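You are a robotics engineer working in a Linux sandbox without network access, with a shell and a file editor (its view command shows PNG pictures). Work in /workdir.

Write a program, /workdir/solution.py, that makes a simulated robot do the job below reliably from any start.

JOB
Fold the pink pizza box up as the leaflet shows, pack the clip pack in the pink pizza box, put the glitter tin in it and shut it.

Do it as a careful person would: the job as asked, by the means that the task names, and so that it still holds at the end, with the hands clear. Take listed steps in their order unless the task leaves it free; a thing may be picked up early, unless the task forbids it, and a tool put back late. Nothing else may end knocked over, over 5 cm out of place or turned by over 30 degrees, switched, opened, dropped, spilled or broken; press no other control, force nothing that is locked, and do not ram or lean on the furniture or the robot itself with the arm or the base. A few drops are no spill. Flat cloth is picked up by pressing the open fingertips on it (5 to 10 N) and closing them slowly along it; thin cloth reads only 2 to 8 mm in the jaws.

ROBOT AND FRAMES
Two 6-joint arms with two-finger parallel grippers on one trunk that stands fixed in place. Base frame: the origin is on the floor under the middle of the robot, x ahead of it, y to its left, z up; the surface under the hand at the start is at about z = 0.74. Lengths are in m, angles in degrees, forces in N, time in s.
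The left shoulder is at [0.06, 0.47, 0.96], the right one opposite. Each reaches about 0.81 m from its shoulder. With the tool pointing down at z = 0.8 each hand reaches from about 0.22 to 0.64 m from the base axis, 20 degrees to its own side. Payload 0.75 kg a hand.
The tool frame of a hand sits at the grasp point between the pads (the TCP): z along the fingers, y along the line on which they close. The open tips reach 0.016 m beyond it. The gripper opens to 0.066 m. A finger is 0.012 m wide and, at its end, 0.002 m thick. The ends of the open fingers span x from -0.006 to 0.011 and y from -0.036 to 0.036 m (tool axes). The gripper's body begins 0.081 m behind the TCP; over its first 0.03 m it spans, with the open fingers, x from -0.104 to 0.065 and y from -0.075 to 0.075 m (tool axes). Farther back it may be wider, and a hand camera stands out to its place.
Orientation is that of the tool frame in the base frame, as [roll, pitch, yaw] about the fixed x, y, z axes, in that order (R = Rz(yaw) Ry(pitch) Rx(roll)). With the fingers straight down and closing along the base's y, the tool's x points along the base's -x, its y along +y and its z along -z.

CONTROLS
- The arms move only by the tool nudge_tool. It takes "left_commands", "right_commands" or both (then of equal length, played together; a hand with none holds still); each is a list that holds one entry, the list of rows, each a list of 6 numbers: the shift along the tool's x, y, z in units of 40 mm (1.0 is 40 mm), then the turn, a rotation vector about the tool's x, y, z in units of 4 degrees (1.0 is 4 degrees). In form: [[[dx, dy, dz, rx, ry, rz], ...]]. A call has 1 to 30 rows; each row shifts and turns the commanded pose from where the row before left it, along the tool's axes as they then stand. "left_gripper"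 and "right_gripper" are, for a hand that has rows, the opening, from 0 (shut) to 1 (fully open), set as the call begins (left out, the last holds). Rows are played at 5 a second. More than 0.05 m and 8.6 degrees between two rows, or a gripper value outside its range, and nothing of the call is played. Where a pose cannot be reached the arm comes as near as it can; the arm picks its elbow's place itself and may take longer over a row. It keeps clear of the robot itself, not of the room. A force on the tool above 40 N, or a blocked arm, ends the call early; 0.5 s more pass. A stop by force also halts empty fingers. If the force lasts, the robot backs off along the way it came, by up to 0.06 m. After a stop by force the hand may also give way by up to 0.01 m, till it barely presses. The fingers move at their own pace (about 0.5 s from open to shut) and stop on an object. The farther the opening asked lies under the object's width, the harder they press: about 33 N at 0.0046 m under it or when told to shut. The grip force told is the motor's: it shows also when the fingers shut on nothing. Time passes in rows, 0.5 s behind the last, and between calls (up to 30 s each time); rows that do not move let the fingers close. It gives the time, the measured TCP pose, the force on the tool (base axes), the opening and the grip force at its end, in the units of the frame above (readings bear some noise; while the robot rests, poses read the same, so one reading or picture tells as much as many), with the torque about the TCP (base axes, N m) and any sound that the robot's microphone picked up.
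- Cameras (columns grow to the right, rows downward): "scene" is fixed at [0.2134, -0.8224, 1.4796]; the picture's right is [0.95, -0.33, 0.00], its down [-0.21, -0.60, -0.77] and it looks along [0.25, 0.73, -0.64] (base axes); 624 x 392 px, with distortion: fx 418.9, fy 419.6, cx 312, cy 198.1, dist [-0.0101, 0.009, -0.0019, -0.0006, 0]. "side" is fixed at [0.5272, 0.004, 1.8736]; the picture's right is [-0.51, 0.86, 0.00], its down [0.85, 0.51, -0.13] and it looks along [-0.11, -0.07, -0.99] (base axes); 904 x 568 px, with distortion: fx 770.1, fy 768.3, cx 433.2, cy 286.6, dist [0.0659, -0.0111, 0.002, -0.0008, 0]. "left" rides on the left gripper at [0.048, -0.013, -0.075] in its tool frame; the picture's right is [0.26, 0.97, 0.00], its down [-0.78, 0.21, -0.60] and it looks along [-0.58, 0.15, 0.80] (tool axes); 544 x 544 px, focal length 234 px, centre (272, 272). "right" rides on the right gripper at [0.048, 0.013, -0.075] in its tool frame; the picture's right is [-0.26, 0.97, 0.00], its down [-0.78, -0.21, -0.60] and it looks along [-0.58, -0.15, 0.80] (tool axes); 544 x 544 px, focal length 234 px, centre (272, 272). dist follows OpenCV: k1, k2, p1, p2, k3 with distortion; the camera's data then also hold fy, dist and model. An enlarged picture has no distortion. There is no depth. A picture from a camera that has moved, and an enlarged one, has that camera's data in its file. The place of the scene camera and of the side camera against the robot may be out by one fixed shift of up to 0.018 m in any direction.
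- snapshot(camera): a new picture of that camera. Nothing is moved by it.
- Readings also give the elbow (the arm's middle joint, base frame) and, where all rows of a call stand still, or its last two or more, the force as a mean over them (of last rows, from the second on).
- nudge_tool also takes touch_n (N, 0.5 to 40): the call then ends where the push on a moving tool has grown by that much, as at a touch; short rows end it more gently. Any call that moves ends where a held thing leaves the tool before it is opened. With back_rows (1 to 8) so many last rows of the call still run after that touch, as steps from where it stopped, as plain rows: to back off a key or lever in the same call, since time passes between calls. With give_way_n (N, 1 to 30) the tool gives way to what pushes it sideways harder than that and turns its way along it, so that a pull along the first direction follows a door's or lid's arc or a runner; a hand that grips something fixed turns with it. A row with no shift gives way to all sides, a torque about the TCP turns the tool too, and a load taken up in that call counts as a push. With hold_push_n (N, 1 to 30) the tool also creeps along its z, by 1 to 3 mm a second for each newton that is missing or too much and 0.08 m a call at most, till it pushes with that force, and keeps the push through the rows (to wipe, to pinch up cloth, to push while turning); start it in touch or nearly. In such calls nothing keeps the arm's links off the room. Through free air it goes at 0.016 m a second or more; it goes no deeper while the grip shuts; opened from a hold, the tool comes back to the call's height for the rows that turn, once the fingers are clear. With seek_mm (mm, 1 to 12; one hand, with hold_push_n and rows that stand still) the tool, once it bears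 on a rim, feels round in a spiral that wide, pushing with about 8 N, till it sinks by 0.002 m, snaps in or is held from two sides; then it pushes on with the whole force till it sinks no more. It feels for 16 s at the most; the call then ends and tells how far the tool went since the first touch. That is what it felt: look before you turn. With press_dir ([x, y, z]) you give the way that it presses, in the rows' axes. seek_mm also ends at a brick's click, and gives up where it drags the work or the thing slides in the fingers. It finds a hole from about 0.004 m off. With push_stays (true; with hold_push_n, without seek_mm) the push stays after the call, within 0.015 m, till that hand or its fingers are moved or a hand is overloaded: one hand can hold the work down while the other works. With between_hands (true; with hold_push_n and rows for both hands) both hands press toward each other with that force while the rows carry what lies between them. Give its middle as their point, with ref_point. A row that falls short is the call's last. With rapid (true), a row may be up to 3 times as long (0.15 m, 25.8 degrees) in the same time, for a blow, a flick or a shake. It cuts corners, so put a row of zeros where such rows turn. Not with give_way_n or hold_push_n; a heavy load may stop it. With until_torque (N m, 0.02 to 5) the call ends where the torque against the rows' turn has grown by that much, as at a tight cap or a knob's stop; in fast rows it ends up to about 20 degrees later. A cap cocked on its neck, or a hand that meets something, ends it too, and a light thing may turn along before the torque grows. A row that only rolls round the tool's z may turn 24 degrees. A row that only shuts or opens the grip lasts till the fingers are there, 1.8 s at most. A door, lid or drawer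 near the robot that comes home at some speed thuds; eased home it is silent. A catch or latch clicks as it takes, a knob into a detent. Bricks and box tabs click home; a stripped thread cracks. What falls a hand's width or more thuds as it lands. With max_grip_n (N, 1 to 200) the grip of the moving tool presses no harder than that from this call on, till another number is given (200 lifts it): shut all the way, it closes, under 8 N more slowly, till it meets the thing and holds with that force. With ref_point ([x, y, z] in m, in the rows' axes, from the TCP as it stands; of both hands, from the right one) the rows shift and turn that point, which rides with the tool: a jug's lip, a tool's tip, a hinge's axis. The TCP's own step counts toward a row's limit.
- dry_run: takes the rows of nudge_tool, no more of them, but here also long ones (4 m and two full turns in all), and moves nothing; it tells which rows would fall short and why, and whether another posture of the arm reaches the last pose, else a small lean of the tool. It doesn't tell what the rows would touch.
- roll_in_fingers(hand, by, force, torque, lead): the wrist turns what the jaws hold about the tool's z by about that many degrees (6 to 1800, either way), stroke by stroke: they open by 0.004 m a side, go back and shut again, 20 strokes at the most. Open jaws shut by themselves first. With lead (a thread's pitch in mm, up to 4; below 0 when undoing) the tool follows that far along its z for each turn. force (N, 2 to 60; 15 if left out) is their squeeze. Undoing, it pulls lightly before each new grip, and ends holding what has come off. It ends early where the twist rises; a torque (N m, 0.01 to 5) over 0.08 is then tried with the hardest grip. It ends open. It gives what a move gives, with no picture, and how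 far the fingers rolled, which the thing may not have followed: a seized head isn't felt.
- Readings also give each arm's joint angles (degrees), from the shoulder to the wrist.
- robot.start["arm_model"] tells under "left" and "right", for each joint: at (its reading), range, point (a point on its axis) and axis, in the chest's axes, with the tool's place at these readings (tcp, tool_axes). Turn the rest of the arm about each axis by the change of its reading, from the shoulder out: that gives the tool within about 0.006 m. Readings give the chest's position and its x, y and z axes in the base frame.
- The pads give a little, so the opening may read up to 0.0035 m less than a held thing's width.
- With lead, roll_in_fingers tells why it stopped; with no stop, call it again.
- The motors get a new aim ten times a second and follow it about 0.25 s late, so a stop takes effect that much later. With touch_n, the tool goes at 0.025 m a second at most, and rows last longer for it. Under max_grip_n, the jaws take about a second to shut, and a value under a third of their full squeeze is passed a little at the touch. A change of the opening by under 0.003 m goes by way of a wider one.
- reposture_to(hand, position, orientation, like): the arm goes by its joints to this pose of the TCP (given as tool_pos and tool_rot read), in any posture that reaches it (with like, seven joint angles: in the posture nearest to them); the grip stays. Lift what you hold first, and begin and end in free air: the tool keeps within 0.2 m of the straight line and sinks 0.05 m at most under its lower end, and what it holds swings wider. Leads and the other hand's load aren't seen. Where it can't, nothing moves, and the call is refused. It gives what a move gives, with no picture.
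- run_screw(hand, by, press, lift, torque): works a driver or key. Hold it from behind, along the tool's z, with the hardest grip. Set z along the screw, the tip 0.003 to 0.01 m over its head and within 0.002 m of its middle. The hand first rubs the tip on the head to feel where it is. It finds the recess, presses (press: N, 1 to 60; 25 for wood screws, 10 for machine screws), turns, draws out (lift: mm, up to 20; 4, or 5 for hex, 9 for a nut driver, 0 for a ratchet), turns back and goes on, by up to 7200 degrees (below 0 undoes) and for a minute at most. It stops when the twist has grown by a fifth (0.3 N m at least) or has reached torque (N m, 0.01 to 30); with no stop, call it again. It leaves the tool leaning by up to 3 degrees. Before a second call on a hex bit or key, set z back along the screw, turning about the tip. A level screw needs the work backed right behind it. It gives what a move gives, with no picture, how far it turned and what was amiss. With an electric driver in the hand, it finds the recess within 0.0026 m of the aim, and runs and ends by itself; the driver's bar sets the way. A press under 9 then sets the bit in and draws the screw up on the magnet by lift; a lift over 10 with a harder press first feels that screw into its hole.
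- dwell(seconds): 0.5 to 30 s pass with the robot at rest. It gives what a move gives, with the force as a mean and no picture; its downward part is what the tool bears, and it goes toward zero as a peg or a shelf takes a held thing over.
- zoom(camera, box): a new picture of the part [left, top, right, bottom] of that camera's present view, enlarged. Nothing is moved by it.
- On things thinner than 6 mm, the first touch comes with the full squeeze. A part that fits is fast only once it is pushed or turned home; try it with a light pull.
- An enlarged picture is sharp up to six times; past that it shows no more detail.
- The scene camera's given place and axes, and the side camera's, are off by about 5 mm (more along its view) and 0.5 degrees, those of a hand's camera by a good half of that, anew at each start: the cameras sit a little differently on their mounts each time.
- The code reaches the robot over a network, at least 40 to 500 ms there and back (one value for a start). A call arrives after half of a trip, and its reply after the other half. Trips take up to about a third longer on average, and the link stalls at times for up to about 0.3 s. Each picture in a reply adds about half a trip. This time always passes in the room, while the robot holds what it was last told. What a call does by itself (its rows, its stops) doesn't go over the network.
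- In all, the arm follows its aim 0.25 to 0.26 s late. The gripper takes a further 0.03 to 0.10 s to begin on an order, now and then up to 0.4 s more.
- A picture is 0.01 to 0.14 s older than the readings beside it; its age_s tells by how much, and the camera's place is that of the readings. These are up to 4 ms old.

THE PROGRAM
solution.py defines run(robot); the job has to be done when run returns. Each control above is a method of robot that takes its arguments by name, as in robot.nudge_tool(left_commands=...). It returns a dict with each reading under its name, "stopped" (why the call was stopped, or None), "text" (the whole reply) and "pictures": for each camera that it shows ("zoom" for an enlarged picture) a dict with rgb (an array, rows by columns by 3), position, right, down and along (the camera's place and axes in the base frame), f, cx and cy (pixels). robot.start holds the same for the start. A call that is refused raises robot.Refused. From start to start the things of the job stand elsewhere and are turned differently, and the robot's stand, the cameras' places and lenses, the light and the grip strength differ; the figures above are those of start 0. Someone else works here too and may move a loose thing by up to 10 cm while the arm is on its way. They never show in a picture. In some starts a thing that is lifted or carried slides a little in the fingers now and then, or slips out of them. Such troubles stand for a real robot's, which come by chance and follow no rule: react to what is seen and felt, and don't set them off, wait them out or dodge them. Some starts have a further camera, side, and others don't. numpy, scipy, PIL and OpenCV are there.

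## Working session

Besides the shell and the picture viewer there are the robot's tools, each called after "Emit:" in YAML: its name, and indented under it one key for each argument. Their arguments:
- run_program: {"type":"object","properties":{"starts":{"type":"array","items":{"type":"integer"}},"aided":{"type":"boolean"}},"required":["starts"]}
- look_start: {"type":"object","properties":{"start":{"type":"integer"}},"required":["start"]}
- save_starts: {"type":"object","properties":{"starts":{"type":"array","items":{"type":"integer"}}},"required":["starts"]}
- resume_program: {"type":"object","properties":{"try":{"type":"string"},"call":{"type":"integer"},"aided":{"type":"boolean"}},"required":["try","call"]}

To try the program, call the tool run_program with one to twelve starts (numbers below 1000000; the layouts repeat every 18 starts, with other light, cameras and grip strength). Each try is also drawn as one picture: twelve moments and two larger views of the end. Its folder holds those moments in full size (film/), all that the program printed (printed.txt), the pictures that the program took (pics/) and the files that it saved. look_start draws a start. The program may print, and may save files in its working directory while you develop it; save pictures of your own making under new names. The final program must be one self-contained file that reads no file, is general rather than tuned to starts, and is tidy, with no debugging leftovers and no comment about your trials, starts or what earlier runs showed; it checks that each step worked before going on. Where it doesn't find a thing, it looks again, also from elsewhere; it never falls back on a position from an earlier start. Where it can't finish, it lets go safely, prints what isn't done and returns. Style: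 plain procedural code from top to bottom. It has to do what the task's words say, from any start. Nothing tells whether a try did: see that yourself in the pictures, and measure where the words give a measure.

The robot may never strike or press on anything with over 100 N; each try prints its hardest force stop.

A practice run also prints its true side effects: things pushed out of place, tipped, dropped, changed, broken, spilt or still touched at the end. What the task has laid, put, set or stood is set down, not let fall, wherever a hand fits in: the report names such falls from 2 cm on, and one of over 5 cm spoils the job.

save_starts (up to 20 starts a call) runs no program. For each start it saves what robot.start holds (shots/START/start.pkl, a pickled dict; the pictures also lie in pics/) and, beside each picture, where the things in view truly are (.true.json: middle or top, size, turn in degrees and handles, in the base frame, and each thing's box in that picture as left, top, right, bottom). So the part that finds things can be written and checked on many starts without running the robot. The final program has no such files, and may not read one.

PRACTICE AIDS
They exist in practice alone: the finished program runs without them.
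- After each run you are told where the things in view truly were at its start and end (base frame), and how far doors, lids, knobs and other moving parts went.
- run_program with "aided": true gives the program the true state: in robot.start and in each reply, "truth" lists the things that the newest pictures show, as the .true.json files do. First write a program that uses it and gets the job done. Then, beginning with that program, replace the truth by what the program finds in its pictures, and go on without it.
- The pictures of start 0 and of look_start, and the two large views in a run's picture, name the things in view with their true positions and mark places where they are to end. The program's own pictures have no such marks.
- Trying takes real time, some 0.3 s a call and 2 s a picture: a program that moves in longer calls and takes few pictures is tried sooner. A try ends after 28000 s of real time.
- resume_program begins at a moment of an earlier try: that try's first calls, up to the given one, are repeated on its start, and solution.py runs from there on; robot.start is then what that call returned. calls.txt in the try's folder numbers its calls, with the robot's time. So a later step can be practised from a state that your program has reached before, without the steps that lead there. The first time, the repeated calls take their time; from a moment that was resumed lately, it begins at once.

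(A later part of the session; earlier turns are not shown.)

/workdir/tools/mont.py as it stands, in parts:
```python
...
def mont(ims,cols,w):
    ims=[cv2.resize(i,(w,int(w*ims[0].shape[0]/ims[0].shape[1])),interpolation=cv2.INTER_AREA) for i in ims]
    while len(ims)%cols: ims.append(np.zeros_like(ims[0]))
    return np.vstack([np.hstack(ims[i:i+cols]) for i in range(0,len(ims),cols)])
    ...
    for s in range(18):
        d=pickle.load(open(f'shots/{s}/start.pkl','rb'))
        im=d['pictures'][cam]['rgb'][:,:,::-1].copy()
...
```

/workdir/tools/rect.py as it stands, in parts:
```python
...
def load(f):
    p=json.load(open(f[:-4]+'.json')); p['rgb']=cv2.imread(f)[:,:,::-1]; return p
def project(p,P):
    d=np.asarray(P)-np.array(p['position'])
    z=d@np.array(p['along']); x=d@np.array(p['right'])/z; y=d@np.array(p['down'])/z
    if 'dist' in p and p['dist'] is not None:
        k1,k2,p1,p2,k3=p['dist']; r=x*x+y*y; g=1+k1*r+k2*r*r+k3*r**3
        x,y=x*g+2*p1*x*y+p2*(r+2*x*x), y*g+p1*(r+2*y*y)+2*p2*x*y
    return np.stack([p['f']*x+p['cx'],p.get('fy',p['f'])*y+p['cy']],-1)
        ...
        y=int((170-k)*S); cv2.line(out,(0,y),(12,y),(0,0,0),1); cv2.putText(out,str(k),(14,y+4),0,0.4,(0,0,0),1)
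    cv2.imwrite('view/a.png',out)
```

```bash
cd /workdir; mkdir -p dev; cat > dev/lib0.py <<'E'
import numpy as np, cv2, json, time, pickle
from scipy.spatial.transform import Rotation as Rot
np.set_printoptions(precision=4,suppress=True,linewidth=170)
HANDS=('left','right')
JI=[0,1,3,4,5,6]
def rv(v): return cv2.Rodrigues(np.asarray(v,float))[0]
def lg(R): return Rot.from_matrix(R).as_rotvec()
def arm_geo(start,h):
    m=start['arm_model'][h]
    ax=np.array(m['axis'])[JI]; ax/=np.linalg.norm(ax,axis=1)[:,None]
    R=Rot.from_matrix(np.array(m['tool_axes']).T).as_matrix()
    c=np.array([0,0,0.96])
    return dict(at=np.radians(np.array(m['at'])[JI]),ax=ax,pt=np.array(m['point'])[JI]+c,tcp=np.array(m['tcp'])+c,R=R,lim=np.radians(np.array(m['range'])[JI]))
def fk(g,q):
    R=np.eye(3); t=np.zeros(3); A=[];P=[]
    for i in range(6):
        A.append(R@g['ax'][i]); P.append(R@g['pt'][i]+t)
        Ri=rv(g['ax'][i]*(q[i]-g['at'][i]))
        t=t+R@(g['pt'][i]-Ri@g['pt'][i]); R=R@Ri
    p=R@g['tcp']+t; A=np.array(A); P=np.array(P)
    J=np.vstack([np.cross(A,p-P).T,A.T])
    return p,R@g['R'],J,A,P
def ik(g,p,R,q,n=30):
    q=q.copy()
    for i in range(n):
        a,b,J,_,_=fk(g,q); e=np.r_[p-a,lg(R@b.T)]
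        if np.abs(e).max()<1e-6: break
        d=np.linalg.solve(J.T@J+1e-6*np.eye(6),J.T@e); q+=d*min(1,0.3/np.abs(d).max())
    return q
def pose_of(r,h): return np.array(r[h+'_tool_pos']),Rot.from_euler('xyz',r[h+'_tool_rot'],degrees=True).as_matrix()
def joints(r,h): return np.radians(np.array(r[h+'_joint angles'])[JI])
DOWN=np.diag([-1.,1,-1])
def Rz(d): return rv([0,0,np.radians(d)])
def rows_to(cmd,poses):
    p,R=cmd; out=[]
    for a,b in poses:
        out.append(list(map(float,np.r_[R.T@(a-p)/0.04,np.degrees(lg(R.T@b))/4]))); p,R=a,b
    return out
def interp(a,b,n):
    w=lg(b[1]@a[1].T)
    return [(a[0]+(b[0]-a[0])*k/n,rv(w*k/n)@a[1]) for k in range(1,n+1)]
def nsteps(a,b,dp=0.03,dr=7):
    return max(1,int(np.ceil(max(np.linalg.norm(b[0]-a[0])/dp,np.degrees(np.linalg.norm(lg(b[1]@a[1].T)))/dr))))
E
cat dev/lib0.py > solution.py; cat >> solution.py <<'E'
def run(robot):
    st=robot.start; rng=np.random.default_rng(int(abs(st['left_tool_pos'][0])*1e4))
    cmd={h:pose_of(st,h) for h in HANDS}; log=[dict(r=st,cmd=dict(cmd),tag='start')]
    def go(t,tag,dp=0.03,dr=7,tail=1):
        n=max(nsteps(cmd[h],t[h],dp,dr) for h in t); seq={h:interp(cmd[h],t[h],n)+[t[h]]*tail for h in t}
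        for k in range(0,n+tail,30):
            kw={}
            for h in t:
                s=seq[h][k:k+30]; kw[h+'_commands']=[rows_to(cmd[h],s)]; cmd[h]=s[-1]
            r=robot.nudge_tool(**kw)
        if r['stopped']: print(tag,r['stopped'])
        log.append(dict(r=r,cmd=dict(cmd),tag=tag)); return r
    b=[t for t in st['truth'] if t['name']=='pink pizza box'][0]['centre']
    for h in HANDS:
        s=1 if h=='left' else -1; o=HANDS[h=='left']
        go({o:(np.array([0.33,-s*0.5,1.02]),DOWN)},'park')
        for i in range(22):
            p=np.array([b[0]+rng.uniform(-.07,.06),b[1]+rng.uniform(-.05,.17) if s>0 else b[1]+rng.uniform(-.25,.05),rng.uniform(.79,.9)])
            a=rng.uniform(0,6.28); t=np.radians(rng.uniform(0,25))
            R=rv(np.array([np.cos(a),np.sin(a),0])*t)@Rz(-s*rng.uniform(-30,120))@DOWN
            go({h:(p,R)},'far')
            for j in range(2):
                p=p+rng.normal(0,.006,3); R=rv(rng.normal(0,.03,3))@R
                go({h:(p,R)},'near',tail=2)
            log[-1]['pic']=robot.snapshot(camera=h)['pictures'][h]
        go({h:(np.array([0.33,s*0.3,1.02]),DOWN)},'up')
    pickle.dump(log,open('log.pkl','wb'))
E
```

```text
(no output)
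```

Emit:
run_program:
  starts: [17,15]
  aided: true

```text
start 17: the program ran to its end; ended at 241 s after 180 calls; force stops 0; side effects: none; picture: runs/005_start17/film.png
truly, at the start (base frame, m): pink pizza box middle [0.391, -0.077, 0.741], turned 179.0 degrees; clip pack middle [0.44, 0.299, 0.754], turned -63.0 degrees; pink pizza box inside top [0.391, -0.079, 0.743], turned 179.0 degrees; glitter tin middle [0.325, 0.251, 0.754], turned -77.0 degrees; pink pizza box right side middle [0.265, -0.076, 0.741], turned to 0.0 degrees (shut 90.0, open 0.0); pink pizza box front wall middle [0.392, 0.054, 0.741], turned to -0.0 degrees (shut 90.0, open 0.0); pink pizza box right front ear middle [0.266, 0.056, 0.741], turned to -0.0 degrees (shut 90.0, open 0.0); pink pizza box back wall middle [0.39, -0.208, 0.741], turned to -0.0 degrees (shut 90.0, open 0.0); pink pizza box wall top middle [0.392, 0.082, 0.741], turned to -0.0 degrees (shut 90.0, open 0.0); pink pizza box right back ear middle [0.264, -0.207, 0.741], turned to 0.0 degrees (shut 90.0, open 0.0); pink pizza box left side middle [0.517, -0.078, 0.741], turned to 0.0 degrees (shut 90.0, open 0.0); pink pizza box inner wall middle [0.392, 0.109, 0.741], turned to 0.0 degrees (shut 90.0, open 0.0); goods tray middle [0.39, 0.278, 0.745], turned -67.0 degrees; pink pizza box left front ear middle [0.518, 0.054, 0.741], turned to -0.0 degrees (shut 90.0, open 0.0); pink pizza box left back ear middle [0.516, -0.209, 0.741], turned to 0.0 degrees (shut 90.0, open 0.0); pink pizza box lid middle [0.389, -0.334, 0.741], turned to 0.0 degrees (shut 90.0, open 0.0)
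truly, at the end (base frame, m): pink pizza box middle [0.391, -0.077, 0.741], turned 179.0 degrees; clip pack middle [0.44, 0.299, 0.754], turned -63.0 degrees; pink pizza box inside top [0.391, -0.079, 0.743], turned 179.0 degrees; glitter tin middle [0.325, 0.251, 0.754], turned -77.0 degrees; pink pizza box right lid wing middle [0.272, -0.337, 0.741], turned to 0.0 degrees (shut 90.0, open 0.0); pink pizza box lid middle [0.389, -0.334, 0.741], turned to 0.0 degrees (shut 90.0, open 0.0); pink pizza box right back ear middle [0.264, -0.207, 0.741], turned to 0.0 degrees (shut 90.0, open 0.0); pink pizza box back wall middle [0.39, -0.208, 0.741], turned to -0.0 degrees (shut 90.0, open 0.0); pink pizza box lid flap middle [0.387, -0.456, 0.741], turned to 0.0 degrees (shut 90.0, open 0.0); pink pizza box left lid wing middle [0.505, -0.339, 0.741], turned to 0.0 degrees (shut 90.0, open 0.0); pink pizza box left back ear middle [0.516, -0.209, 0.741], turned to 0.0 degrees (shut 90.0, open 0.0); pink pizza box right side middle [0.265, -0.076, 0.741], turned to 0.0 degrees (shut 90.0, open 0.0); goods tray middle [0.39, 0.278, 0.745], turned -67.0 degrees; pink pizza box left side middle [0.517, -0.078, 0.741], turned to 0.0 degrees (shut 90.0, open 0.0)
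truly, parts that move: pink pizza box right side turns from 90 (shut) to 0 (open) degrees: 0 at the start, 0 to 0 on the way, 0 at the end; pink pizza box front wall turns from 90 (shut) to 0 (open) degrees: -0 at the start, -0 to -0 on the way, -0 at the end; pink pizza box right front ear turns from 90 (shut) to 0 (open) degrees: -0 at the start, -0 to -0 on the way, -0 at the end; pink pizza box back wall turns from 90 (shut) to 0 (open) degrees: -0 at the start, -0 to -0 on the way, -0 at the end; pink pizza box wall top turns from 90 (shut) to 0 (open) degrees: -0 at the start, -0 to -0 on the way, -0 at the end; pink pizza box right back ear turns from 90 (shut) to 0 (open) degrees: 0 at the start, 0 to 0 on the way, 0 at the end; pink pizza box left side turns from 90 (shut) to 0 (open) degrees: 0 at the start, 0 to 0 on the way, 0 at the end; pink pizza box inner wall turns from 90 (shut) to 0 (open) degrees: 0 at the start, 0 to 0 on the way, 0 at the end

start 15: the program ran to its end; ended at 304 s after 180 calls; force stops 0; side effects: none; picture: runs/005_start15/film.png
truly, at the start (base frame, m): pink pizza box middle [0.416, -0.098, 0.741], turned 167.0 degrees; clip pack middle [0.368, 0.289, 0.754], turned 97.0 degrees; pink pizza box inside top [0.416, -0.1, 0.743], turned 167.0 degrees; glitter tin middle [0.492, 0.296, 0.754], turned 83.0 degrees; pink pizza box right side middle [0.293, -0.07, 0.741], turned to 0.0 degrees (shut 90.0, open 0.0); pink pizza box right front ear middle [0.323, 0.059, 0.741], turned to -0.0 degrees (shut 90.0, open 0.0); pink pizza box front wall middle [0.446, 0.029, 0.741], turned to -0.0 degrees (shut 90.0, open 0.0); pink pizza box wall top middle [0.452, 0.057, 0.741], turned to -0.0 degrees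 (shut 90.0, open 0.0); pink pizza box inner wall middle [0.458, 0.083, 0.741], turned to 0.0 degrees (shut 90.0, open 0.0); goods tray middle [0.423, 0.292, 0.745], turned 93.0 degrees; pink pizza box right back ear middle [0.264, -0.198, 0.741], turned to 0.0 degrees (shut 90.0, open 0.0); pink pizza box back wall middle [0.387, -0.226, 0.741], turned to -0.0 degrees (shut 90.0, open 0.0); pink pizza box left side middle [0.539, -0.127, 0.741], turned to 0.0 degrees (shut 90.0, open 0.0); pink pizza box left front ear middle [0.569, 0.002, 0.741], turned to -0.0 degrees (shut 90.0, open 0.0); pink pizza box left back ear middle [0.51, -0.254, 0.741], turned to 0.0 degrees (shut 90.0, open 0.0); pink pizza box right lid wing middle [0.245, -0.326, 0.741], turned to 0.0 degrees (shut 90.0, open 0.0)
truly, at the end (base frame, m): pink pizza box middle [0.47, -0.045, 0.741], turned 161.0 degrees; clip pack middle [0.368, 0.289, 0.754], turned 97.0 degrees; pink pizza box inside top [0.469, -0.047, 0.743], turned 161.0 degrees; glitter tin middle [0.492, 0.296, 0.754], turned 83.0 degrees; pink pizza box lid middle [0.385, -0.288, 0.741], turned to -0.0 degrees (shut 90.0, open 0.0); pink pizza box right lid wing middle [0.274, -0.253, 0.742], turned to 0.1 degrees (shut 90.0, open 0.0); pink pizza box lid flap middle [0.345, -0.403, 0.742], turned to 0.0 degrees (shut 90.0, open 0.0); pink pizza box back wall middle [0.427, -0.169, 0.741], turned to 0.0 degrees (shut 90.0, open 0.0); pink pizza box right back ear middle [0.308, -0.127, 0.742], turned to 0.4 degrees (shut 90.0, open 0.0); pink pizza box left lid wing middle [0.494, -0.33, 0.742], turned to 0.0 degrees (shut 90.0, open 0.0); goods tray middle [0.423, 0.292, 0.745], turned 93.0 degrees; pink pizza box inner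 wall middle [0.532, 0.131, 0.742], turned to -0.0 degrees (shut 90.0, open 0.0); pink pizza box left back ear middle [0.546, -0.21, 0.742], turned to 0.2 degrees (shut 90.0, open 0.0); pink pizza box wall top middle [0.523, 0.105, 0.742], turned to 0.1 degrees (shut 90.0, open 0.0); pink pizza box front wall middle [0.514, 0.079, 0.742], turned to 0.0 degrees (shut 90.0, open 0.0); pink pizza box left front ear middle [0.633, 0.038, 0.742], turned to 0.0 degrees (shut 90.0, open 0.0)
truly, parts that move: pink pizza box right side turns from 90 (shut) to 0 (open) degrees: 0 at the start, 0 to 0.1 on the way, 0 at the end; pink pizza box right front ear turns from 90 (shut) to 0 (open) degrees: -0 at the start, -0 to 0.1 on the way, 0.1 at the end; pink pizza box front wall turns from 90 (shut) to 0 (open) degrees: -0 at the start, -0 to 0.4 on the way, 0 at the end; pink pizza box wall top turns from 90 (shut) to 0 (open) degrees: -0 at the start, -0 to 0.1 on the way, 0.1 at the end; pink pizza box inner wall turns from 90 (shut) to 0 (open) degrees: 0 at the start, 0 to 0 on the way, -0 at the end; pink pizza box right back ear turns from 90 (shut) to 0 (open) degrees: 0 at the start, 0 to 0.4 on the way, 0.4 at the end; pink pizza box back wall turns from 90 (shut) to 0 (open) degrees: -0 at the start, -0 to -0 on the way, 0 at the end; pink pizza box left side turns from 90 (shut) to 0 (open) degrees: 0 at the start, 0 to 0 on the way, 0 at the end
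```

```bash
cd /workdir; ls runs; d=$(ls -d runs/* | tail -1); cut -c1-300 $d/printed.txt; ls $d
```

```text
002_start0
003_start3
004_start17
005_start15
005_start17
calls.txt
film
film.png
log.pkl
pics
printed.txt
solution.py
```

```bash
cd /workdir; cat > tools/servo.py <<'E'
import sys; sys.path.insert(0,'dev')
from lib0 import *
for run in ['005_start17','005_start15']:
    log=pickle.load(open(f'runs/{run}/log.pkl','rb')); st=log[0]['r']
    last=None
    for i,e in enumerate(log):
        b=[t for t in e['r']['truth'] if t['name']=='pink pizza box']
        if b and b[0]['centre']!=last: last=b[0]['centre']; print(i,e['r']['time'],e['tag'],last,b[0]['yaw'],e['r']['left_tool_pos'],e['r']['right_tool_pos'])
    for h in HANDS:
        g=arm_geo(st,h); E=[];T=[];D=[];FK=[];Q=[]; qp=None
        for i,e in enumerate(log[1:]):
            r=e['r']; q=joints(r,h); p,R=pose_of(r,h)
            q2=ik(g,p,R,q); qc=ik(g,*e['cmd'][h],q)
            a,b,J,_,_=fk(g,q)
            if qp is not None and np.abs(qc-qp).max()>1e-3 and e['tag']!='park':
                FK.append(np.r_[(a-p)*1000,np.degrees(lg(b@R.T))]); E.append(np.degrees(qc-q2)); D.append(np.degrees(qc-qp)); Q.append(np.degrees(q))
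                T.append(J.T@np.r_[r[h+'_force'],r[h+'_ft_torque']])
            qp=qc
        E,T,D,FK,Q=map(np.array,(E,T,D,FK,Q))
        np.set_printoptions(precision=2)
        print(run,h,len(E),'fk err',FK.mean(0),FK.std(0))
        for j in range(6):
            big=np.abs(D[:,j])>2
            A=np.c_[np.sign(D[big,j]),np.ones(big.sum())]; c=np.linalg.lstsq(A,E[big,j],rcond=None)[0]
            k=np.polyfit(np.radians(E[:,j]),T[:,j],1)
            print('  j',j,'fric deg %.2f bias %.2f res %.2f'%(c[0],c[1],(A@c-E[big,j]).std()),'kp %.1f off %.2f res %.2f'%(k[0],k[1],(np.polyval(k,np.radians(E[:,j]))-T[:,j]).std()),'range',E[:,j].min().round(2),E[:,j].max().round(2))
E
python3 tools/servo.py
```

```text
0 0.0 start [0.391, -0.077, 0.741] 179.0 [0.3561, 0.2175, 1.0342] [0.3463, -0.0653, 0.9721]
005_start17 left 67 fk err [ 0.01  0.06  0.05  0.   -0.01 -0.  ] [0.26 0.25 0.31 0.06 0.04 0.05]
  j 0 fric deg 0.48 bias -3.99 res 2.67 kp -1.8 off -0.15 res 0.31 range -11.91 1.63
  j 1 fric deg 0.60 bias 22.64 res 10.32 kp 0.3 off 0.05 res 0.41 range 2.26 42.42
  j 2 fric deg 1.94 bias -35.01 res 18.43 kp 0.0 off -0.05 res 0.89 range -68.83 0.83
  j 3 fric deg -3.51 bias 9.48 res 13.13 kp 0.1 off -0.02 res 0.08 range -11.22 68.38
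  j 4 fric deg 0.07 bias 27.53 res 11.41 kp -0.4 off 0.15 res 0.68 range -3.02 47.21
  j 5 fric deg 2.01 bias -11.55 res 13.41 kp -0.0 off -0.00 res 0.02 range -78.32 12.06
005_start17 right 67 fk err [ 0.03 -0.01  0.04 -0.   -0.    0.01] [0.24 0.22 0.26 0.05 0.05 0.05]
  j 0 fric deg 0.02 bias 0.05 res 0.26 kp 9.9 off -0.02 res 0.21 range -0.35 1.23
  j 1 fric deg 0.60 bias 1.06 res 2.81 kp 1.5 off 0.11 res 0.29 range -1.25 11.72
  j 2 fric deg -0.17 bias -2.34 res 4.99 kp -0.2 off 0.14 res 0.80 range -22.77 1.13
  j 3 fric deg 0.28 bias -0.37 res 0.65 kp -1.9 off -0.02 res 0.09 range -2.44 1.16
  j 4 fric deg 0.15 bias 1.47 res 3.11 kp -0.4 off 0.09 res 0.51 range -0.68 11.9
  j 5 fric deg 0.57 bias -0.19 res 1.31 kp 0.1 off 0.00 res 0.02 range -5.11 2.93
0 0.0 start [0.416, -0.098, 0.741] 167.0 [0.3835, 0.2915, 1.0621] [0.3504, -0.0372, 1.0226]
20 44.7 far [0.418, -0.097, 0.742] 167.0 [0.3547, 0.043, 0.7635] [0.3282, -0.498, 1.0181]
21 46.2 near [0.418, -0.095, 0.742] 167.0 [0.356, 0.0485, 0.7642] [0.328, -0.4979, 1.0181]
35 77.4 far [0.414, -0.098, 0.742] 168.0 [0.3594, -0.0135, 0.7621] [0.328, -0.4979, 1.0185]
36 79.0 near [0.405, -0.105, 0.742] 170.0 [0.3454, -0.0228, 0.7616] [0.328, -0.4979, 1.0185]
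37 80.6 near [0.405, -0.105, 0.741] 170.0 [0.3468, -0.0241, 0.7615] [0.328, -0.4979, 1.0185]
38 83.2 far [0.4, -0.095, 0.742] 170.0 [0.3445, 0.064, 0.8225] [0.3279, -0.4979, 1.0185]
59 134.4 far [0.494, -0.047, 0.742] 157.0 [0.4185, 0.0051, 0.7712] [0.3277, -0.498, 1.0187]
60 136.0 near [0.494, -0.045, 0.742] 156.0 [0.4196, 0.0088, 0.7713] [0.3277, -0.4981, 1.0187]
61 137.5 near [0.494, -0.034, 0.741] 156.0 [0.42, 0.0229, 0.7707] [0.3277, -0.4981, 1.0187]
62 142.4 far [0.47, -0.045, 0.741] 161.0 [0.3234, -0.0486, 0.7951] [0.3277, -0.4981, 1.0187]
005_start15 left 67 fk err [-0.06 -0.04 -0.12  0.01  0.   -0.01] [0.3  0.25 0.37 0.06 0.05 0.05]
  j 0 fric deg 1.61 bias 1.42 res 7.49 kp -0.4 off 0.09 res 0.72 range -9.32 20.24
  j 1 fric deg 8.69 bias 9.94 res 14.35 kp 0.1 off -0.54 res 1.77 range -39.1 44.07
  j 2 fric deg 15.28 bias -28.96 res 29.58 kp -0.1 off -0.32 res 1.38 range -98.51 42.27
  j 3 fric deg 3.87 bias -3.38 res 16.50 kp -0.1 off 0.03 res 0.25 range -41.08 19.16
  j 4 fric deg 4.32 bias 26.78 res 21.07 kp 0.1 off -0.03 res 0.98 range -3.44 73.16
  j 5 fric deg 10.22 bias 51.49 res 35.49 kp 0.0 off -0.01 res 0.04 range -9.68 121.81
005_start15 right 67 fk err [ 0.02  0.02  0.07  0.   -0.01  0.02] [0.24 0.23 0.32 0.05 0.05 0.05]
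  j 0 fric deg 0.12 bias 0.05 res 0.18 kp -10.5 off 0.01 res 0.25 range -0.49 0.46
  j 1 fric deg 0.62 bias -0.26 res 0.32 kp 5.3 off 0.18 res 0.40 range -1.59 0.84
  j 2 fric deg 0.42 bias 0.28 res 0.44 kp -67.8 off 0.32 res 0.75 range -0.94 1.33
  j 3 fric deg 0.18 bias -0.48 res 0.35 kp -3.1 off -0.01 res 0.10 range -1.66 0.3
  j 4 fric deg 0.21 bias -0.02 res 0.33 kp 29.4 off -0.05 res 0.67 range -0.92 0.67
  j 5 fric deg 0.24 bias 0.30 res 0.26 kp 0.5 off -0.00 res 0.02 range -0.34 1.32
```

View /workdir/runs/005_start15/film.png

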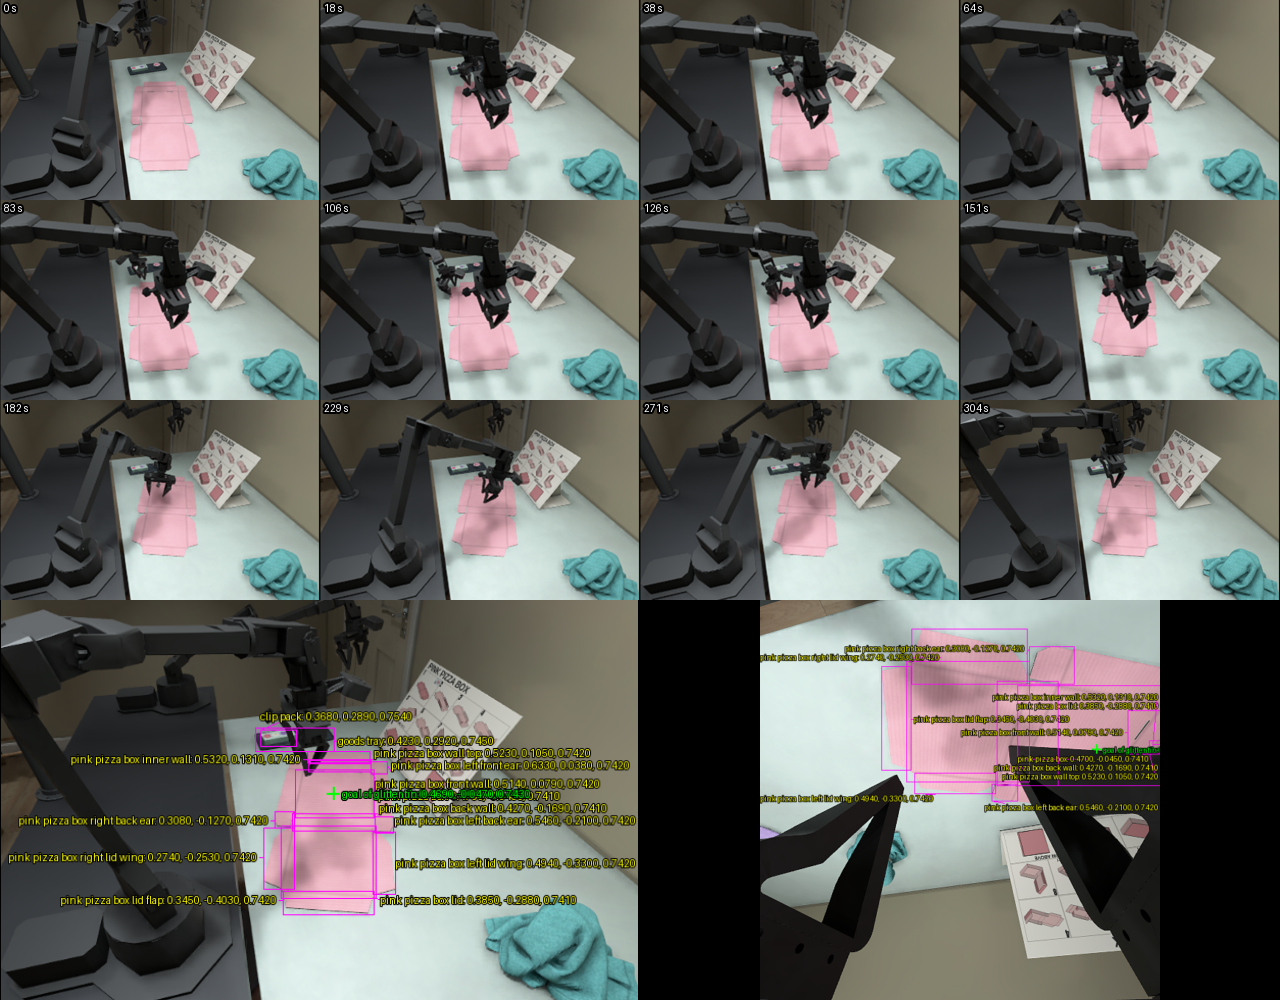

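```bash
cd /workdir; cat > tools/servo2.py <<'E'
import sys; sys.path.insert(0,'dev')
from lib0 import *
np.set_printoptions(precision=1)
log=pickle.load(open(f'runs/005_start17/log.pkl','rb')); st=log[0]['r']
for h,rg in (('left',range(0,22)),('right',range(68,135))):
    g=arm_geo(st,h); prev=np.zeros(3)
    for i in rg:
        e=log[i]; r=e['r']; p,R=pose_of(r,h); c=e['cmd'][h]; d=(c[0]-p)*1000
        if h=='left' or np.abs(d-prev).max()>15: print(h,i,e['tag'],r['time'],d,np.degrees(lg(c[1]@R.T)),r[h+'_force'],r[h+'_joint angles'],[l for l in r['text'].split('\n') if not any(l.startswith(k) for k in ('left','right','time','chest'))])
        prev=d
E
python3 tools/servo2.py
```

```text
left 0 start 0.0 [0. 0. 0.] [0. 0. 0.] [1.0, 0.1, -0.4] [40.4, 6.4, 0.0, 87.0, 0.1, 87.5, 40.3] []
left 1 park 3.9 [ 0.  -0.1  0. ] [0. 0. 0.] [0.5, 0.1, 0.5] [40.4, 6.4, 0.0, 87.0, 0.1, 87.5, 40.3] []
left 2 far 7.2 [  7.1 -40.3 -17.5] [ -1.5  -0.1 -14.5] [-1.9, 2.8, -0.9] [53.8, 60.5, 0.0, 19.3, 2.2, 99.3, -33.1] []
left 3 near 8.0 [  2.4 -46.  -20.5] [ -1.1   1.5 -12.1] [-1.6, 2.3, 0.2] [53.8, 62.3, 0.0, 15.1, 2.2, 101.1, -33.0] []
left 4 near 9.2 [  5.3 -44.9  -4.6] [ -2.4   0.2 -12.4] [4.8, -6.6, 0.7] [54.5, 56.1, 0.0, 29.5, 2.2, 94.3, -35.0] []
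left 5 far 10.5 [ 18.9 -21.1 -63.5] [11.4 16.7 -1.1] [-1.7, 1.7, 0.2] [53.5, 63.1, 0.0, 14.8, 3.8, 105.1, -32.3] []
left 6 near 11.7 [ 20.1 -22.5 -49.9] [10.4 15.6 -1.1] [5.2, -5.3, 0.9] [52.2, 56.4, 0.0, 30.6, 5.3, 94.4, -35.0] []
left 7 near 13.0 [ 18.9 -23.7 -56.1] [10.8 15.4 -1.2] [-1.0, 1.7, -0.7] [52.2, 56.3, 0.0, 30.3, 4.0, 92.5, -34.2] []
left 8 far 15.0 [ 32.9 -28.1 -29. ] [10.8 15.6 -1. ] [2.3, -2.3, -1.3] [49.2, 16.2, 0.0, 98.1, -6.7, 47.5, -6.8] []
left 9 near 16.2 [ 34.3 -31.4 -34. ] [11.5 16.  -1.3] [-1.3, 1.0, -1.0] [50.8, 16.2, 0.0, 96.5, -10.1, 49.9, -2.8] []
left 10 near 17.4 [ 32.5 -29.1 -28.8] [10.7 15.7 -1.2] [1.3, -3.5, -0.3] [52.2, 16.1, 0.0, 98.7, -13.7, 47.3, 3.3] []
left 11 far 19.0 [ 25.3 -24.8 -40.8] [11.9 16.8 -1.4] [1.0, -0.4, 1.1] [53.1, 16.1, 0.0, 101.0, 2.2, 37.5, -17.2] []
left 12 near 20.2 [ 24.9 -23.9 -33.7] [11.2 16.  -0.8] [1.3, -1.9, 0.5] [51.6, 16.1, 0.0, 103.5, 3.3, 34.9, -16.1] []
left 13 near 21.5 [ 27.2 -24.4 -27.1] [10.8 15.8 -0.9] [1.5, -2.2, -1.6] [51.0, 15.9, 0.0, 104.3, 5.3, 34.4, -19.6] []
left 14 far 24.5 [ 30.5 -28.3 -18.9] [11.7 16.5 -0.9] [-2.0, 2.4, 0.0] [59.8, 21.1, 0.0, 88.8, -3.7, 69.4, 54.3] []
left 15 near 25.7 [ 30.4 -28.6 -20.1] [11.4 16.4 -1.3] [0.3, 0.3, 1.3] [60.1, 21.2, 0.0, 88.6, -5.1, 67.3, 54.7] []
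left 16 near 26.9 [ 29.1 -27.3 -23.4] [12.1 16.5 -1.2] [-1.9, 3.4, -0.3] [60.3, 22.7, 0.0, 87.0, -5.7, 68.4, 56.6] []
left 17 far 29.9 [ 33.8 -42.  -85.2] [10.1 15.8 -7.8] [-1.8, 1.9, 0.9] [60.0, 61.9, 0.0, 14.7, -6.4, 86.5, -5.2] []
left 18 near 31.2 [ 31.6 -42.1 -65.3] [ 8.7 15.  -7.9] [4.4, -6.8, 0.0] [60.0, 57.5, 0.0, 27.5, -5.4, 80.7, -6.6] []
left 19 near 32.0 [ 30.9 -44.  -79.5] [11.6 15.8 -8.2] [-2.8, 2.7, 0.6] [60.3, 61.2, 0.0, 16.4, -5.6, 88.0, -7.8] []
left 20 far 35.8 [ 37.4 -37.4 -46.1] [10.6 15.  -7.9] [3.1, -3.7, -1.3] [49.4, 46.2, 0.0, 56.8, 8.2, 77.4, 73.9] []
left 21 near 37.0 [ 39.9 -38.5 -44.5] [10.9 14.9 -8.5] [5.1, -4.1, -2.0] [49.4, 43.9, 0.0, 59.7, 6.5, 77.4, 73.1] []
right 133 far 235.7 [12.3 22.1 20.7] [-0.6  0.7  3.2] [1.4, 0.9, -2.2] [57.6, 32.3, 0.0, 80.8, 1.4, 66.1, 50.2] []
```

```bash
cd /workdir; cat > tools/maps.py <<'E'
import sys; sys.path.insert(0,'tools')
from rect import *; from mont import mont
import pickle
S=0.33
xs=1.0-np.arange(int(1000*S))/1000/S; ys=0.6-np.arange(int(1300*S))/1000/S
P=np.zeros((len(xs),len(ys),3)); P[...,0]=xs[:,None]; P[...,1]=ys[None]; P[...,2]=0.74
ims=[]
for s in range(18):
    d=pickle.load(open(f'shots/{s}/start.pkl','rb'))
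    out=np.zeros(P.shape,np.uint8)
    for cam in ['scene','side']:
        p=d['pictures'][cam]; m=project(p,P).astype(np.float32)
        im=cv2.remap(p['rgb'][:,:,::-1].copy(),m[...,0],m[...,1],cv2.INTER_LINEAR)
        ok=(im.max(2)>95)|(out.max(2)<im.max(2)); out[ok]=im[ok]
    px=lambda x,y:(int((0.6-y)*1000*S),int((1-x)*1000*S))
    for y in (.47,-.47): cv2.circle(out,px(.06,y),int(570*S),(0,255,255),1); cv2.circle(out,px(.06,y),3,(0,255,255),-1)
    cv2.line(out,px(.17,.6),px(.17,-.6),(255,255,0),1)
    cv2.putText(out,str(s),(10,30),0,1,(0,255,255),2); ims.append(out)
cv2.imwrite('view/a.png',mont(ims,5,390))
log=pickle.load(open(f'runs/005_start17/log.pkl','rb'))
print([l for l in log[3]['r']['text'].split('\n') if l.startswith('left')]); print(log[3]['r']['stopped'])
E
python3 tools/maps.py
```

```text
['left_tool_pos: [0.4027, -0.0121, 0.9124]', 'left_tool_rot: [-179.0, 2.5, 92.7]', 'left_force: [-1.6, 2.3, 0.2]', 'left_ft_torque: [-0.08, -0.06, 0.04]', 'left_gripper_width: 0.0661', 'left_grip_force: 0.0', 'left_joint angles: [53.8, 62.3, 0.0, 15.1, 2.2, 101.1, -33.0]', 'left_elbow: [0.2326, 0.2348, 1.0447]', 'left hand out of reach, approached as far as the arm can: row 1 (row 1: the arm is stretched; short by 0.008 m and 2.0 degrees)', "left joints allow a turn about the tool's z of: [140.0, -200.0]"]
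None
```

View /workdir/view/a.png

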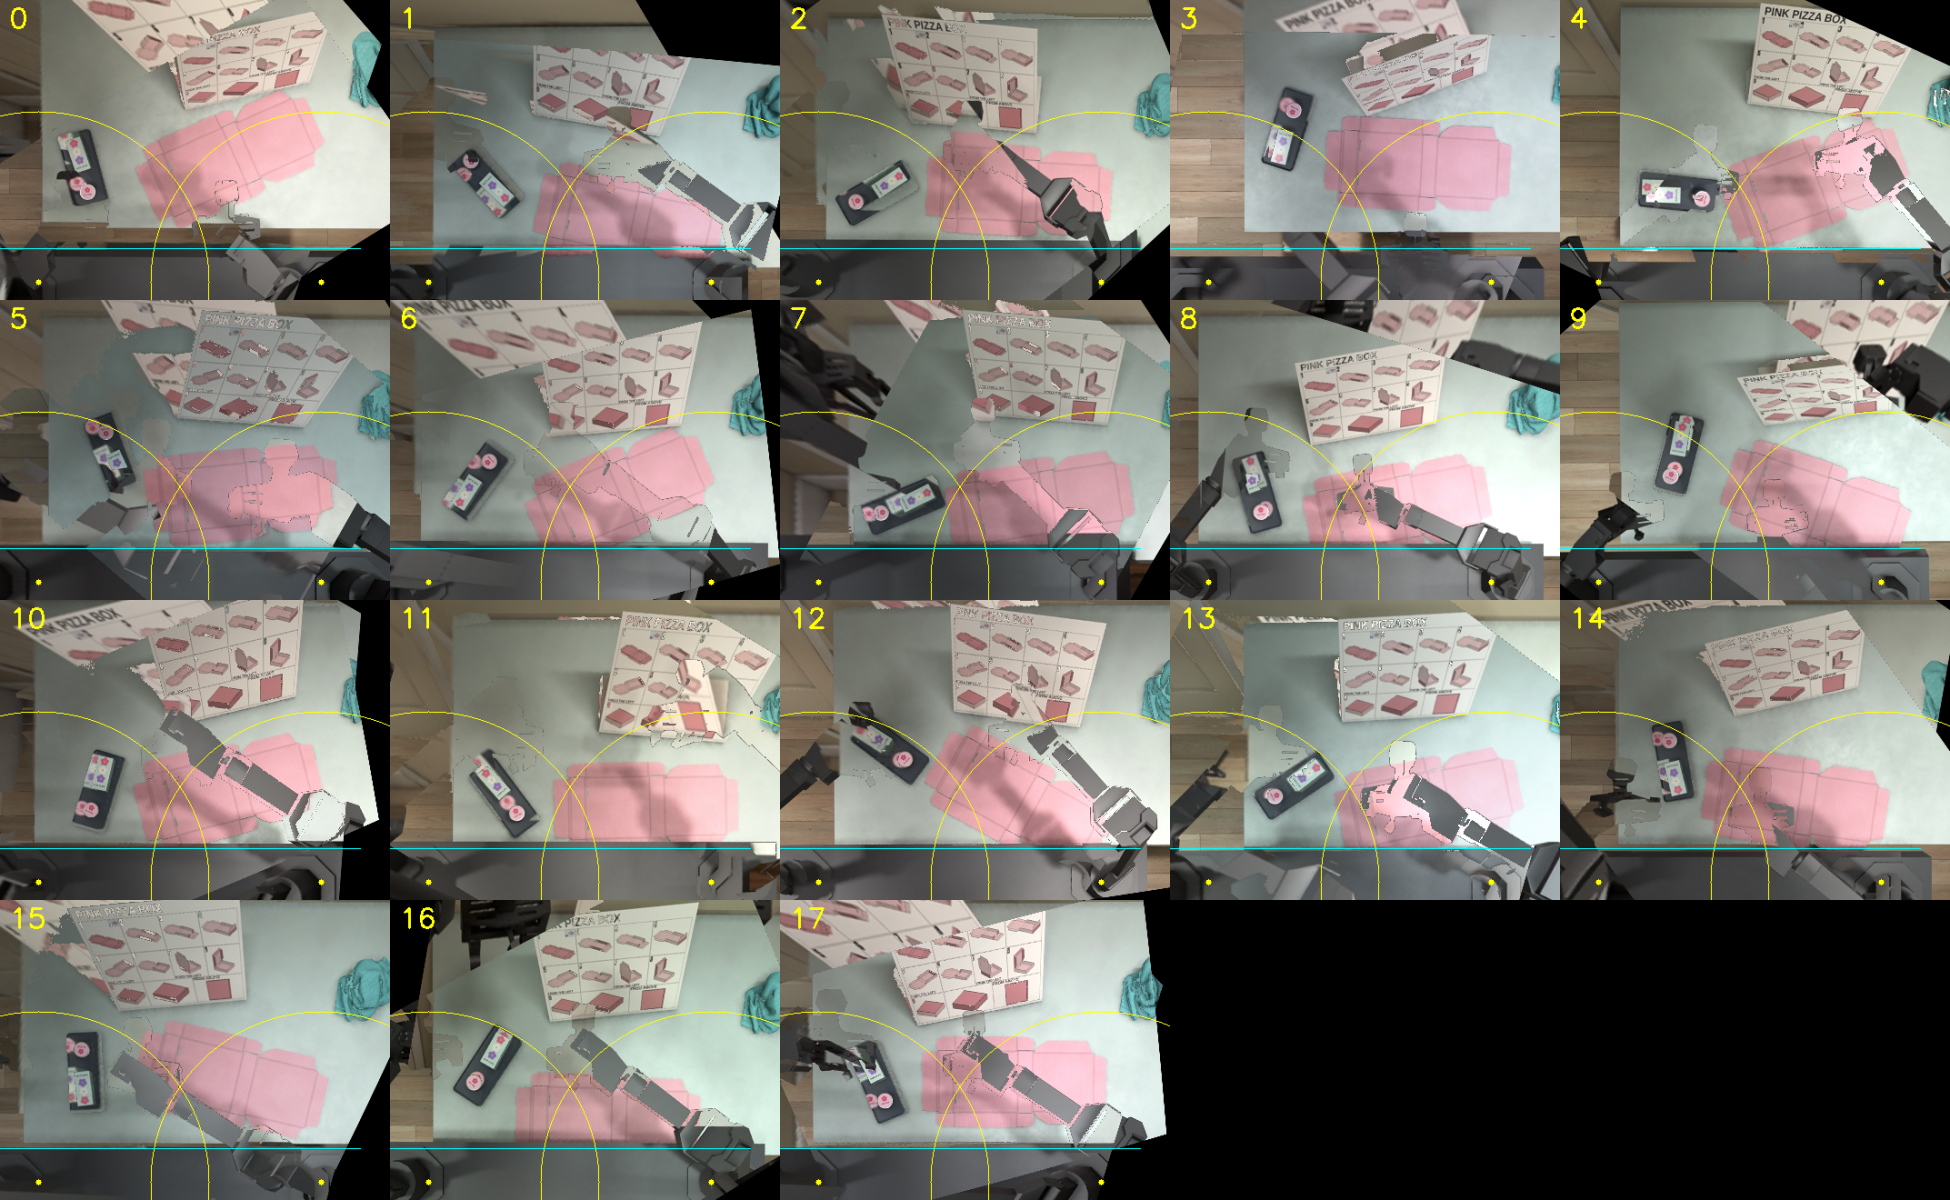

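```bash
cd /workdir; cat > tools/servo.py <<'E'
import sys; sys.path.insert(0,'dev')
from lib0 import *
np.set_printoptions(precision=2)
for run in ['005_start17','005_start15']:
    log=pickle.load(open(f'runs/{run}/log.pkl','rb')); st=log[0]['r']
    h='right'
    g=arm_geo(st,h); E=[];T=[];D=[];Q=[];M=[]; qp=None;qm=None
    for i,e in enumerate(log[68:]):
        r=e['r']; q=joints(r,h); p,R=pose_of(r,h)
        if 'right hand out' in r['text']: print('short',i); break
        q2=ik(g,p,R,q); qc=ik(g,*e['cmd'][h],q)
        a,b,J,_,_=fk(g,q)
        if qp is not None:
            E.append(np.degrees(qc-q2)); D.append(np.degrees(qc-qp)); Q.append(np.degrees(q));M.append(np.degrees(q2-qm))
            T.append(J.T@np.r_[r[h+'_force'],r[h+'_ft_torque']])
        qp=qc;qm=q2
    E,T,D,Q,M=map(np.array,(E,T,D,Q,M))
    for j in range(6):
        big=np.abs(M[:,j])>.5
        A=np.c_[np.sign(M[big,j]),np.ones(big.sum())]; c=np.linalg.lstsq(A,E[big,j],rcond=None)[0]
        c2=np.linalg.lstsq(A,T[big,j],rcond=None)[0]
        print('  j',j,'fric deg %.2f bias %.2f res %.2f'%(c[0],c[1],(A@c-E[big,j]).std()),'torque %.2f bias %.2f res %.2f'%(c2[0],c2[1],(A@c2-T[big,j]).std()))
    if run.endswith('17'):
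      for i in range(24): print(log[69+i]['tag'].ljust(4),'D',D[i],'E',E[i],'T',T[i])
E
python3 tools/servo.py
```

```text
short 56
  j 0 fric deg 0.10 bias -0.02 res 0.11 torque -0.00 bias -0.01 res 0.22
  j 1 fric deg 0.62 bias -0.13 res 0.17 torque 0.04 bias 0.11 res 0.25
  j 2 fric deg 0.42 bias -0.00 res 0.19 torque -0.82 bias 0.03 res 0.29
  j 3 fric deg 0.16 bias -0.43 res 0.39 torque 0.00 bias -0.00 res 0.08
  j 4 fric deg 0.19 bias -0.01 res 0.19 torque 0.23 bias 0.04 res 0.44
  j 5 fric deg 0.20 bias 0.19 res 0.36 torque -0.00 bias 0.01 res 0.02
park D [0. 0. 0. 0. 0. 0.] E [ 0.66 -0.13 -0.24 -1.07 -0.06  0.62] T [-0.06 -0.22 -0.18 -0.03  0.02 -0.03]
far  D [ 38.22  40.62  -2.13  -9.42 -52.07 -11.8 ] E [-0.05  0.5  -0.39 -1.03 -0.06  0.47] T [-0.24  0.06  0.82 -0.    0.48  0.01]
near D [ 0.06  1.51 -2.22 -1.23  0.46  2.18] E [-0.    0.56 -0.63 -0.92  0.38  0.68] T [0.23 0.04 0.83 0.1  0.44 0.01]
near D [-2.19  1.61 -3.6   4.57  6.78 -8.2 ] E [-0.06  0.4  -0.35 -0.9   0.15  0.59] T [-0.32  0.3   0.71 -0.06  0.4   0.01]
far  D [ 13.42  13.29 -36.88   6.65  33.88  36.35] E [-0.13  0.43 -0.4  -0.03  0.12 -0.01] T [ 0.06  0.49  1.25 -0.01  0.78 -0.01]
near D [ 1.01  1.55 -2.43 -0.64  2.    4.53] E [-0.02  0.54 -0.74 -0.26  0.63  0.1 ] T [-0.02  0.52  1.27  0.02  0.8  -0.01]
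near D [-0.45  0.88 -2.68 -0.6   1.74 -1.  ] E [-0.17  0.37 -0.37 -0.23  0.2  -0.49] T [0.05 0.17 0.88 0.06 0.63 0.02]
far  D [  6.76 -22.07  45.22 -31.62 -23.04  37.62] E [ 0.23 -0.8   0.55 -0.54  0.08  0.34] T [ 0.17 -0.19 -0.96 -0.08 -0.56  0.03]
near D [ 1.34  0.32  0.11 -0.31  0.58  2.39] E [ 0.15 -0.44  0.29 -0.48 -0.11  0.25] T [ 0.02  0.17 -0.15  0.04 -0.21  0.04]
near D [-2.04  0.93 -3.36  3.93  3.23 -2.53] E [-0.07  0.51 -0.3  -0.07  0.28 -0.11] T [-0.33  0.02  0.82  0.03  0.5   0.  ]
far  D [  3.3   21.55 -52.65  27.78  33.44 -92.98] E [ 0.14  0.49 -0.52  0.02  0.19 -0.38] T [ 0.03  0.48  1.23 -0.    0.91  0.01]
near D [ 0.29 -0.81  1.15  0.48 -1.87 -0.14] E [ 0.03 -0.34  0.73  0.29 -0.52 -0.25] T [-0.33 -0.23 -0.21 -0.19 -0.03  0.03]
near D [-0.68  0.23  0.95  3.26 -2.35  1.99] E [-0.14 -0.11  1.13  0.27 -0.68 -0.01] T [ 0.33 -0.94 -0.65  0.12 -0.11 -0.01]
far  D [ -6.73 -23.81  53.16   2.18 -45.71  60.62] E [-0.21 -0.85  0.51 -0.22 -0.49  0.4 ] T [ 0.28  0.37 -0.64  0.1  -0.45  0.  ]
near D [-0.79 -0.88  0.69  3.52 -0.38 -2.78] E [-0.14 -0.74  0.26  0.05 -0.04 -0.38] T [-0.04  0.46 -0.55 -0.03 -0.41 -0.02]
near D [-0.62 -0.36  1.25  4.25 -2.34 -1.47] E [-0.28 -0.68  0.23  0.24 -0.08 -0.42] T [-0.12  0.19 -0.69  0.03 -0.4   0.03]
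far  D [  4.48  -3.45   7.96 -33.06  10.14  -2.43] E [ 0.25 -0.47  0.33 -0.46  0.15  0.43] T [ 0.16  0.25 -0.53  0.04 -0.47  0.03]
near D [ 1.06 -0.83  1.33 -0.78  0.09 -0.26] E [ 0.17 -0.48  0.18 -0.26  0.28  0.1 ] T [-0.1  -0.01 -0.94 -0.14 -0.58  0.03]
near D [ 1.16 -2.47  0.96 -1.01  0.79  2.55] E [ 0.07 -0.57  0.36 -0.1   0.03  0.23] T [-0.07  0.   -1.   -0.13 -0.61  0.03]
far  D [-23.37  27.78 -39.61  25.56  31.5  -58.86] E [ 0.07  0.62 -0.43 -0.41  0.34 -0.07] T [-0.08  0.17  0.79 -0.09  0.47  0.02]
near D [ 0.36  0.82 -0.25  0.1  -0.66  1.  ] E [ 0.13  0.54 -0.44 -0.46 -0.04  0.24] T [ 0.21 -0.55  0.37  0.06  0.61  0.01]
near D [ 2.08  0.22 -2.   -3.77  2.87 -0.05] E [ 0.02  0.39 -0.3  -0.82  0.23  0.16] T [-0.03  0.47  1.22  0.01  0.67  0.  ]
far  D [  3.85 -35.66  43.92 -16.36 -32.11 -12.84] E [ 0.08 -0.68  0.43 -0.83 -0.03  0.03] T [ 0.18 -0.3  -1.3  -0.05 -0.61  0.  ]
near D [ 2.44  0.48 -2.62 -1.13  5.47  3.86] E [ 0.2  -0.17 -0.45 -0.76  0.4   0.46] T [-0.01  0.26  0.35  0.04  0.02 -0.02]
  j 0 fric deg 0.12 bias 0.02 res 0.16 torque -0.00 bias 0.02 res 0.24
  j 1 fric deg 0.59 bias -0.17 res 0.38 torque 0.05 bias 0.18 res 0.34
  j 2 fric deg 0.45 bias 0.26 res 0.41 torque -1.03 bias 0.05 res 0.36
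  j 3 fric deg 0.18 bias -0.47 res 0.32 torque -0.02 bias 0.00 res 0.08
  j 4 fric deg 0.21 bias -0.02 res 0.34 torque 0.40 bias -0.03 res 0.58
  j 5 fric deg 0.20 bias 0.26 res 0.28 torque 0.00 bias -0.00 res 0.02
```

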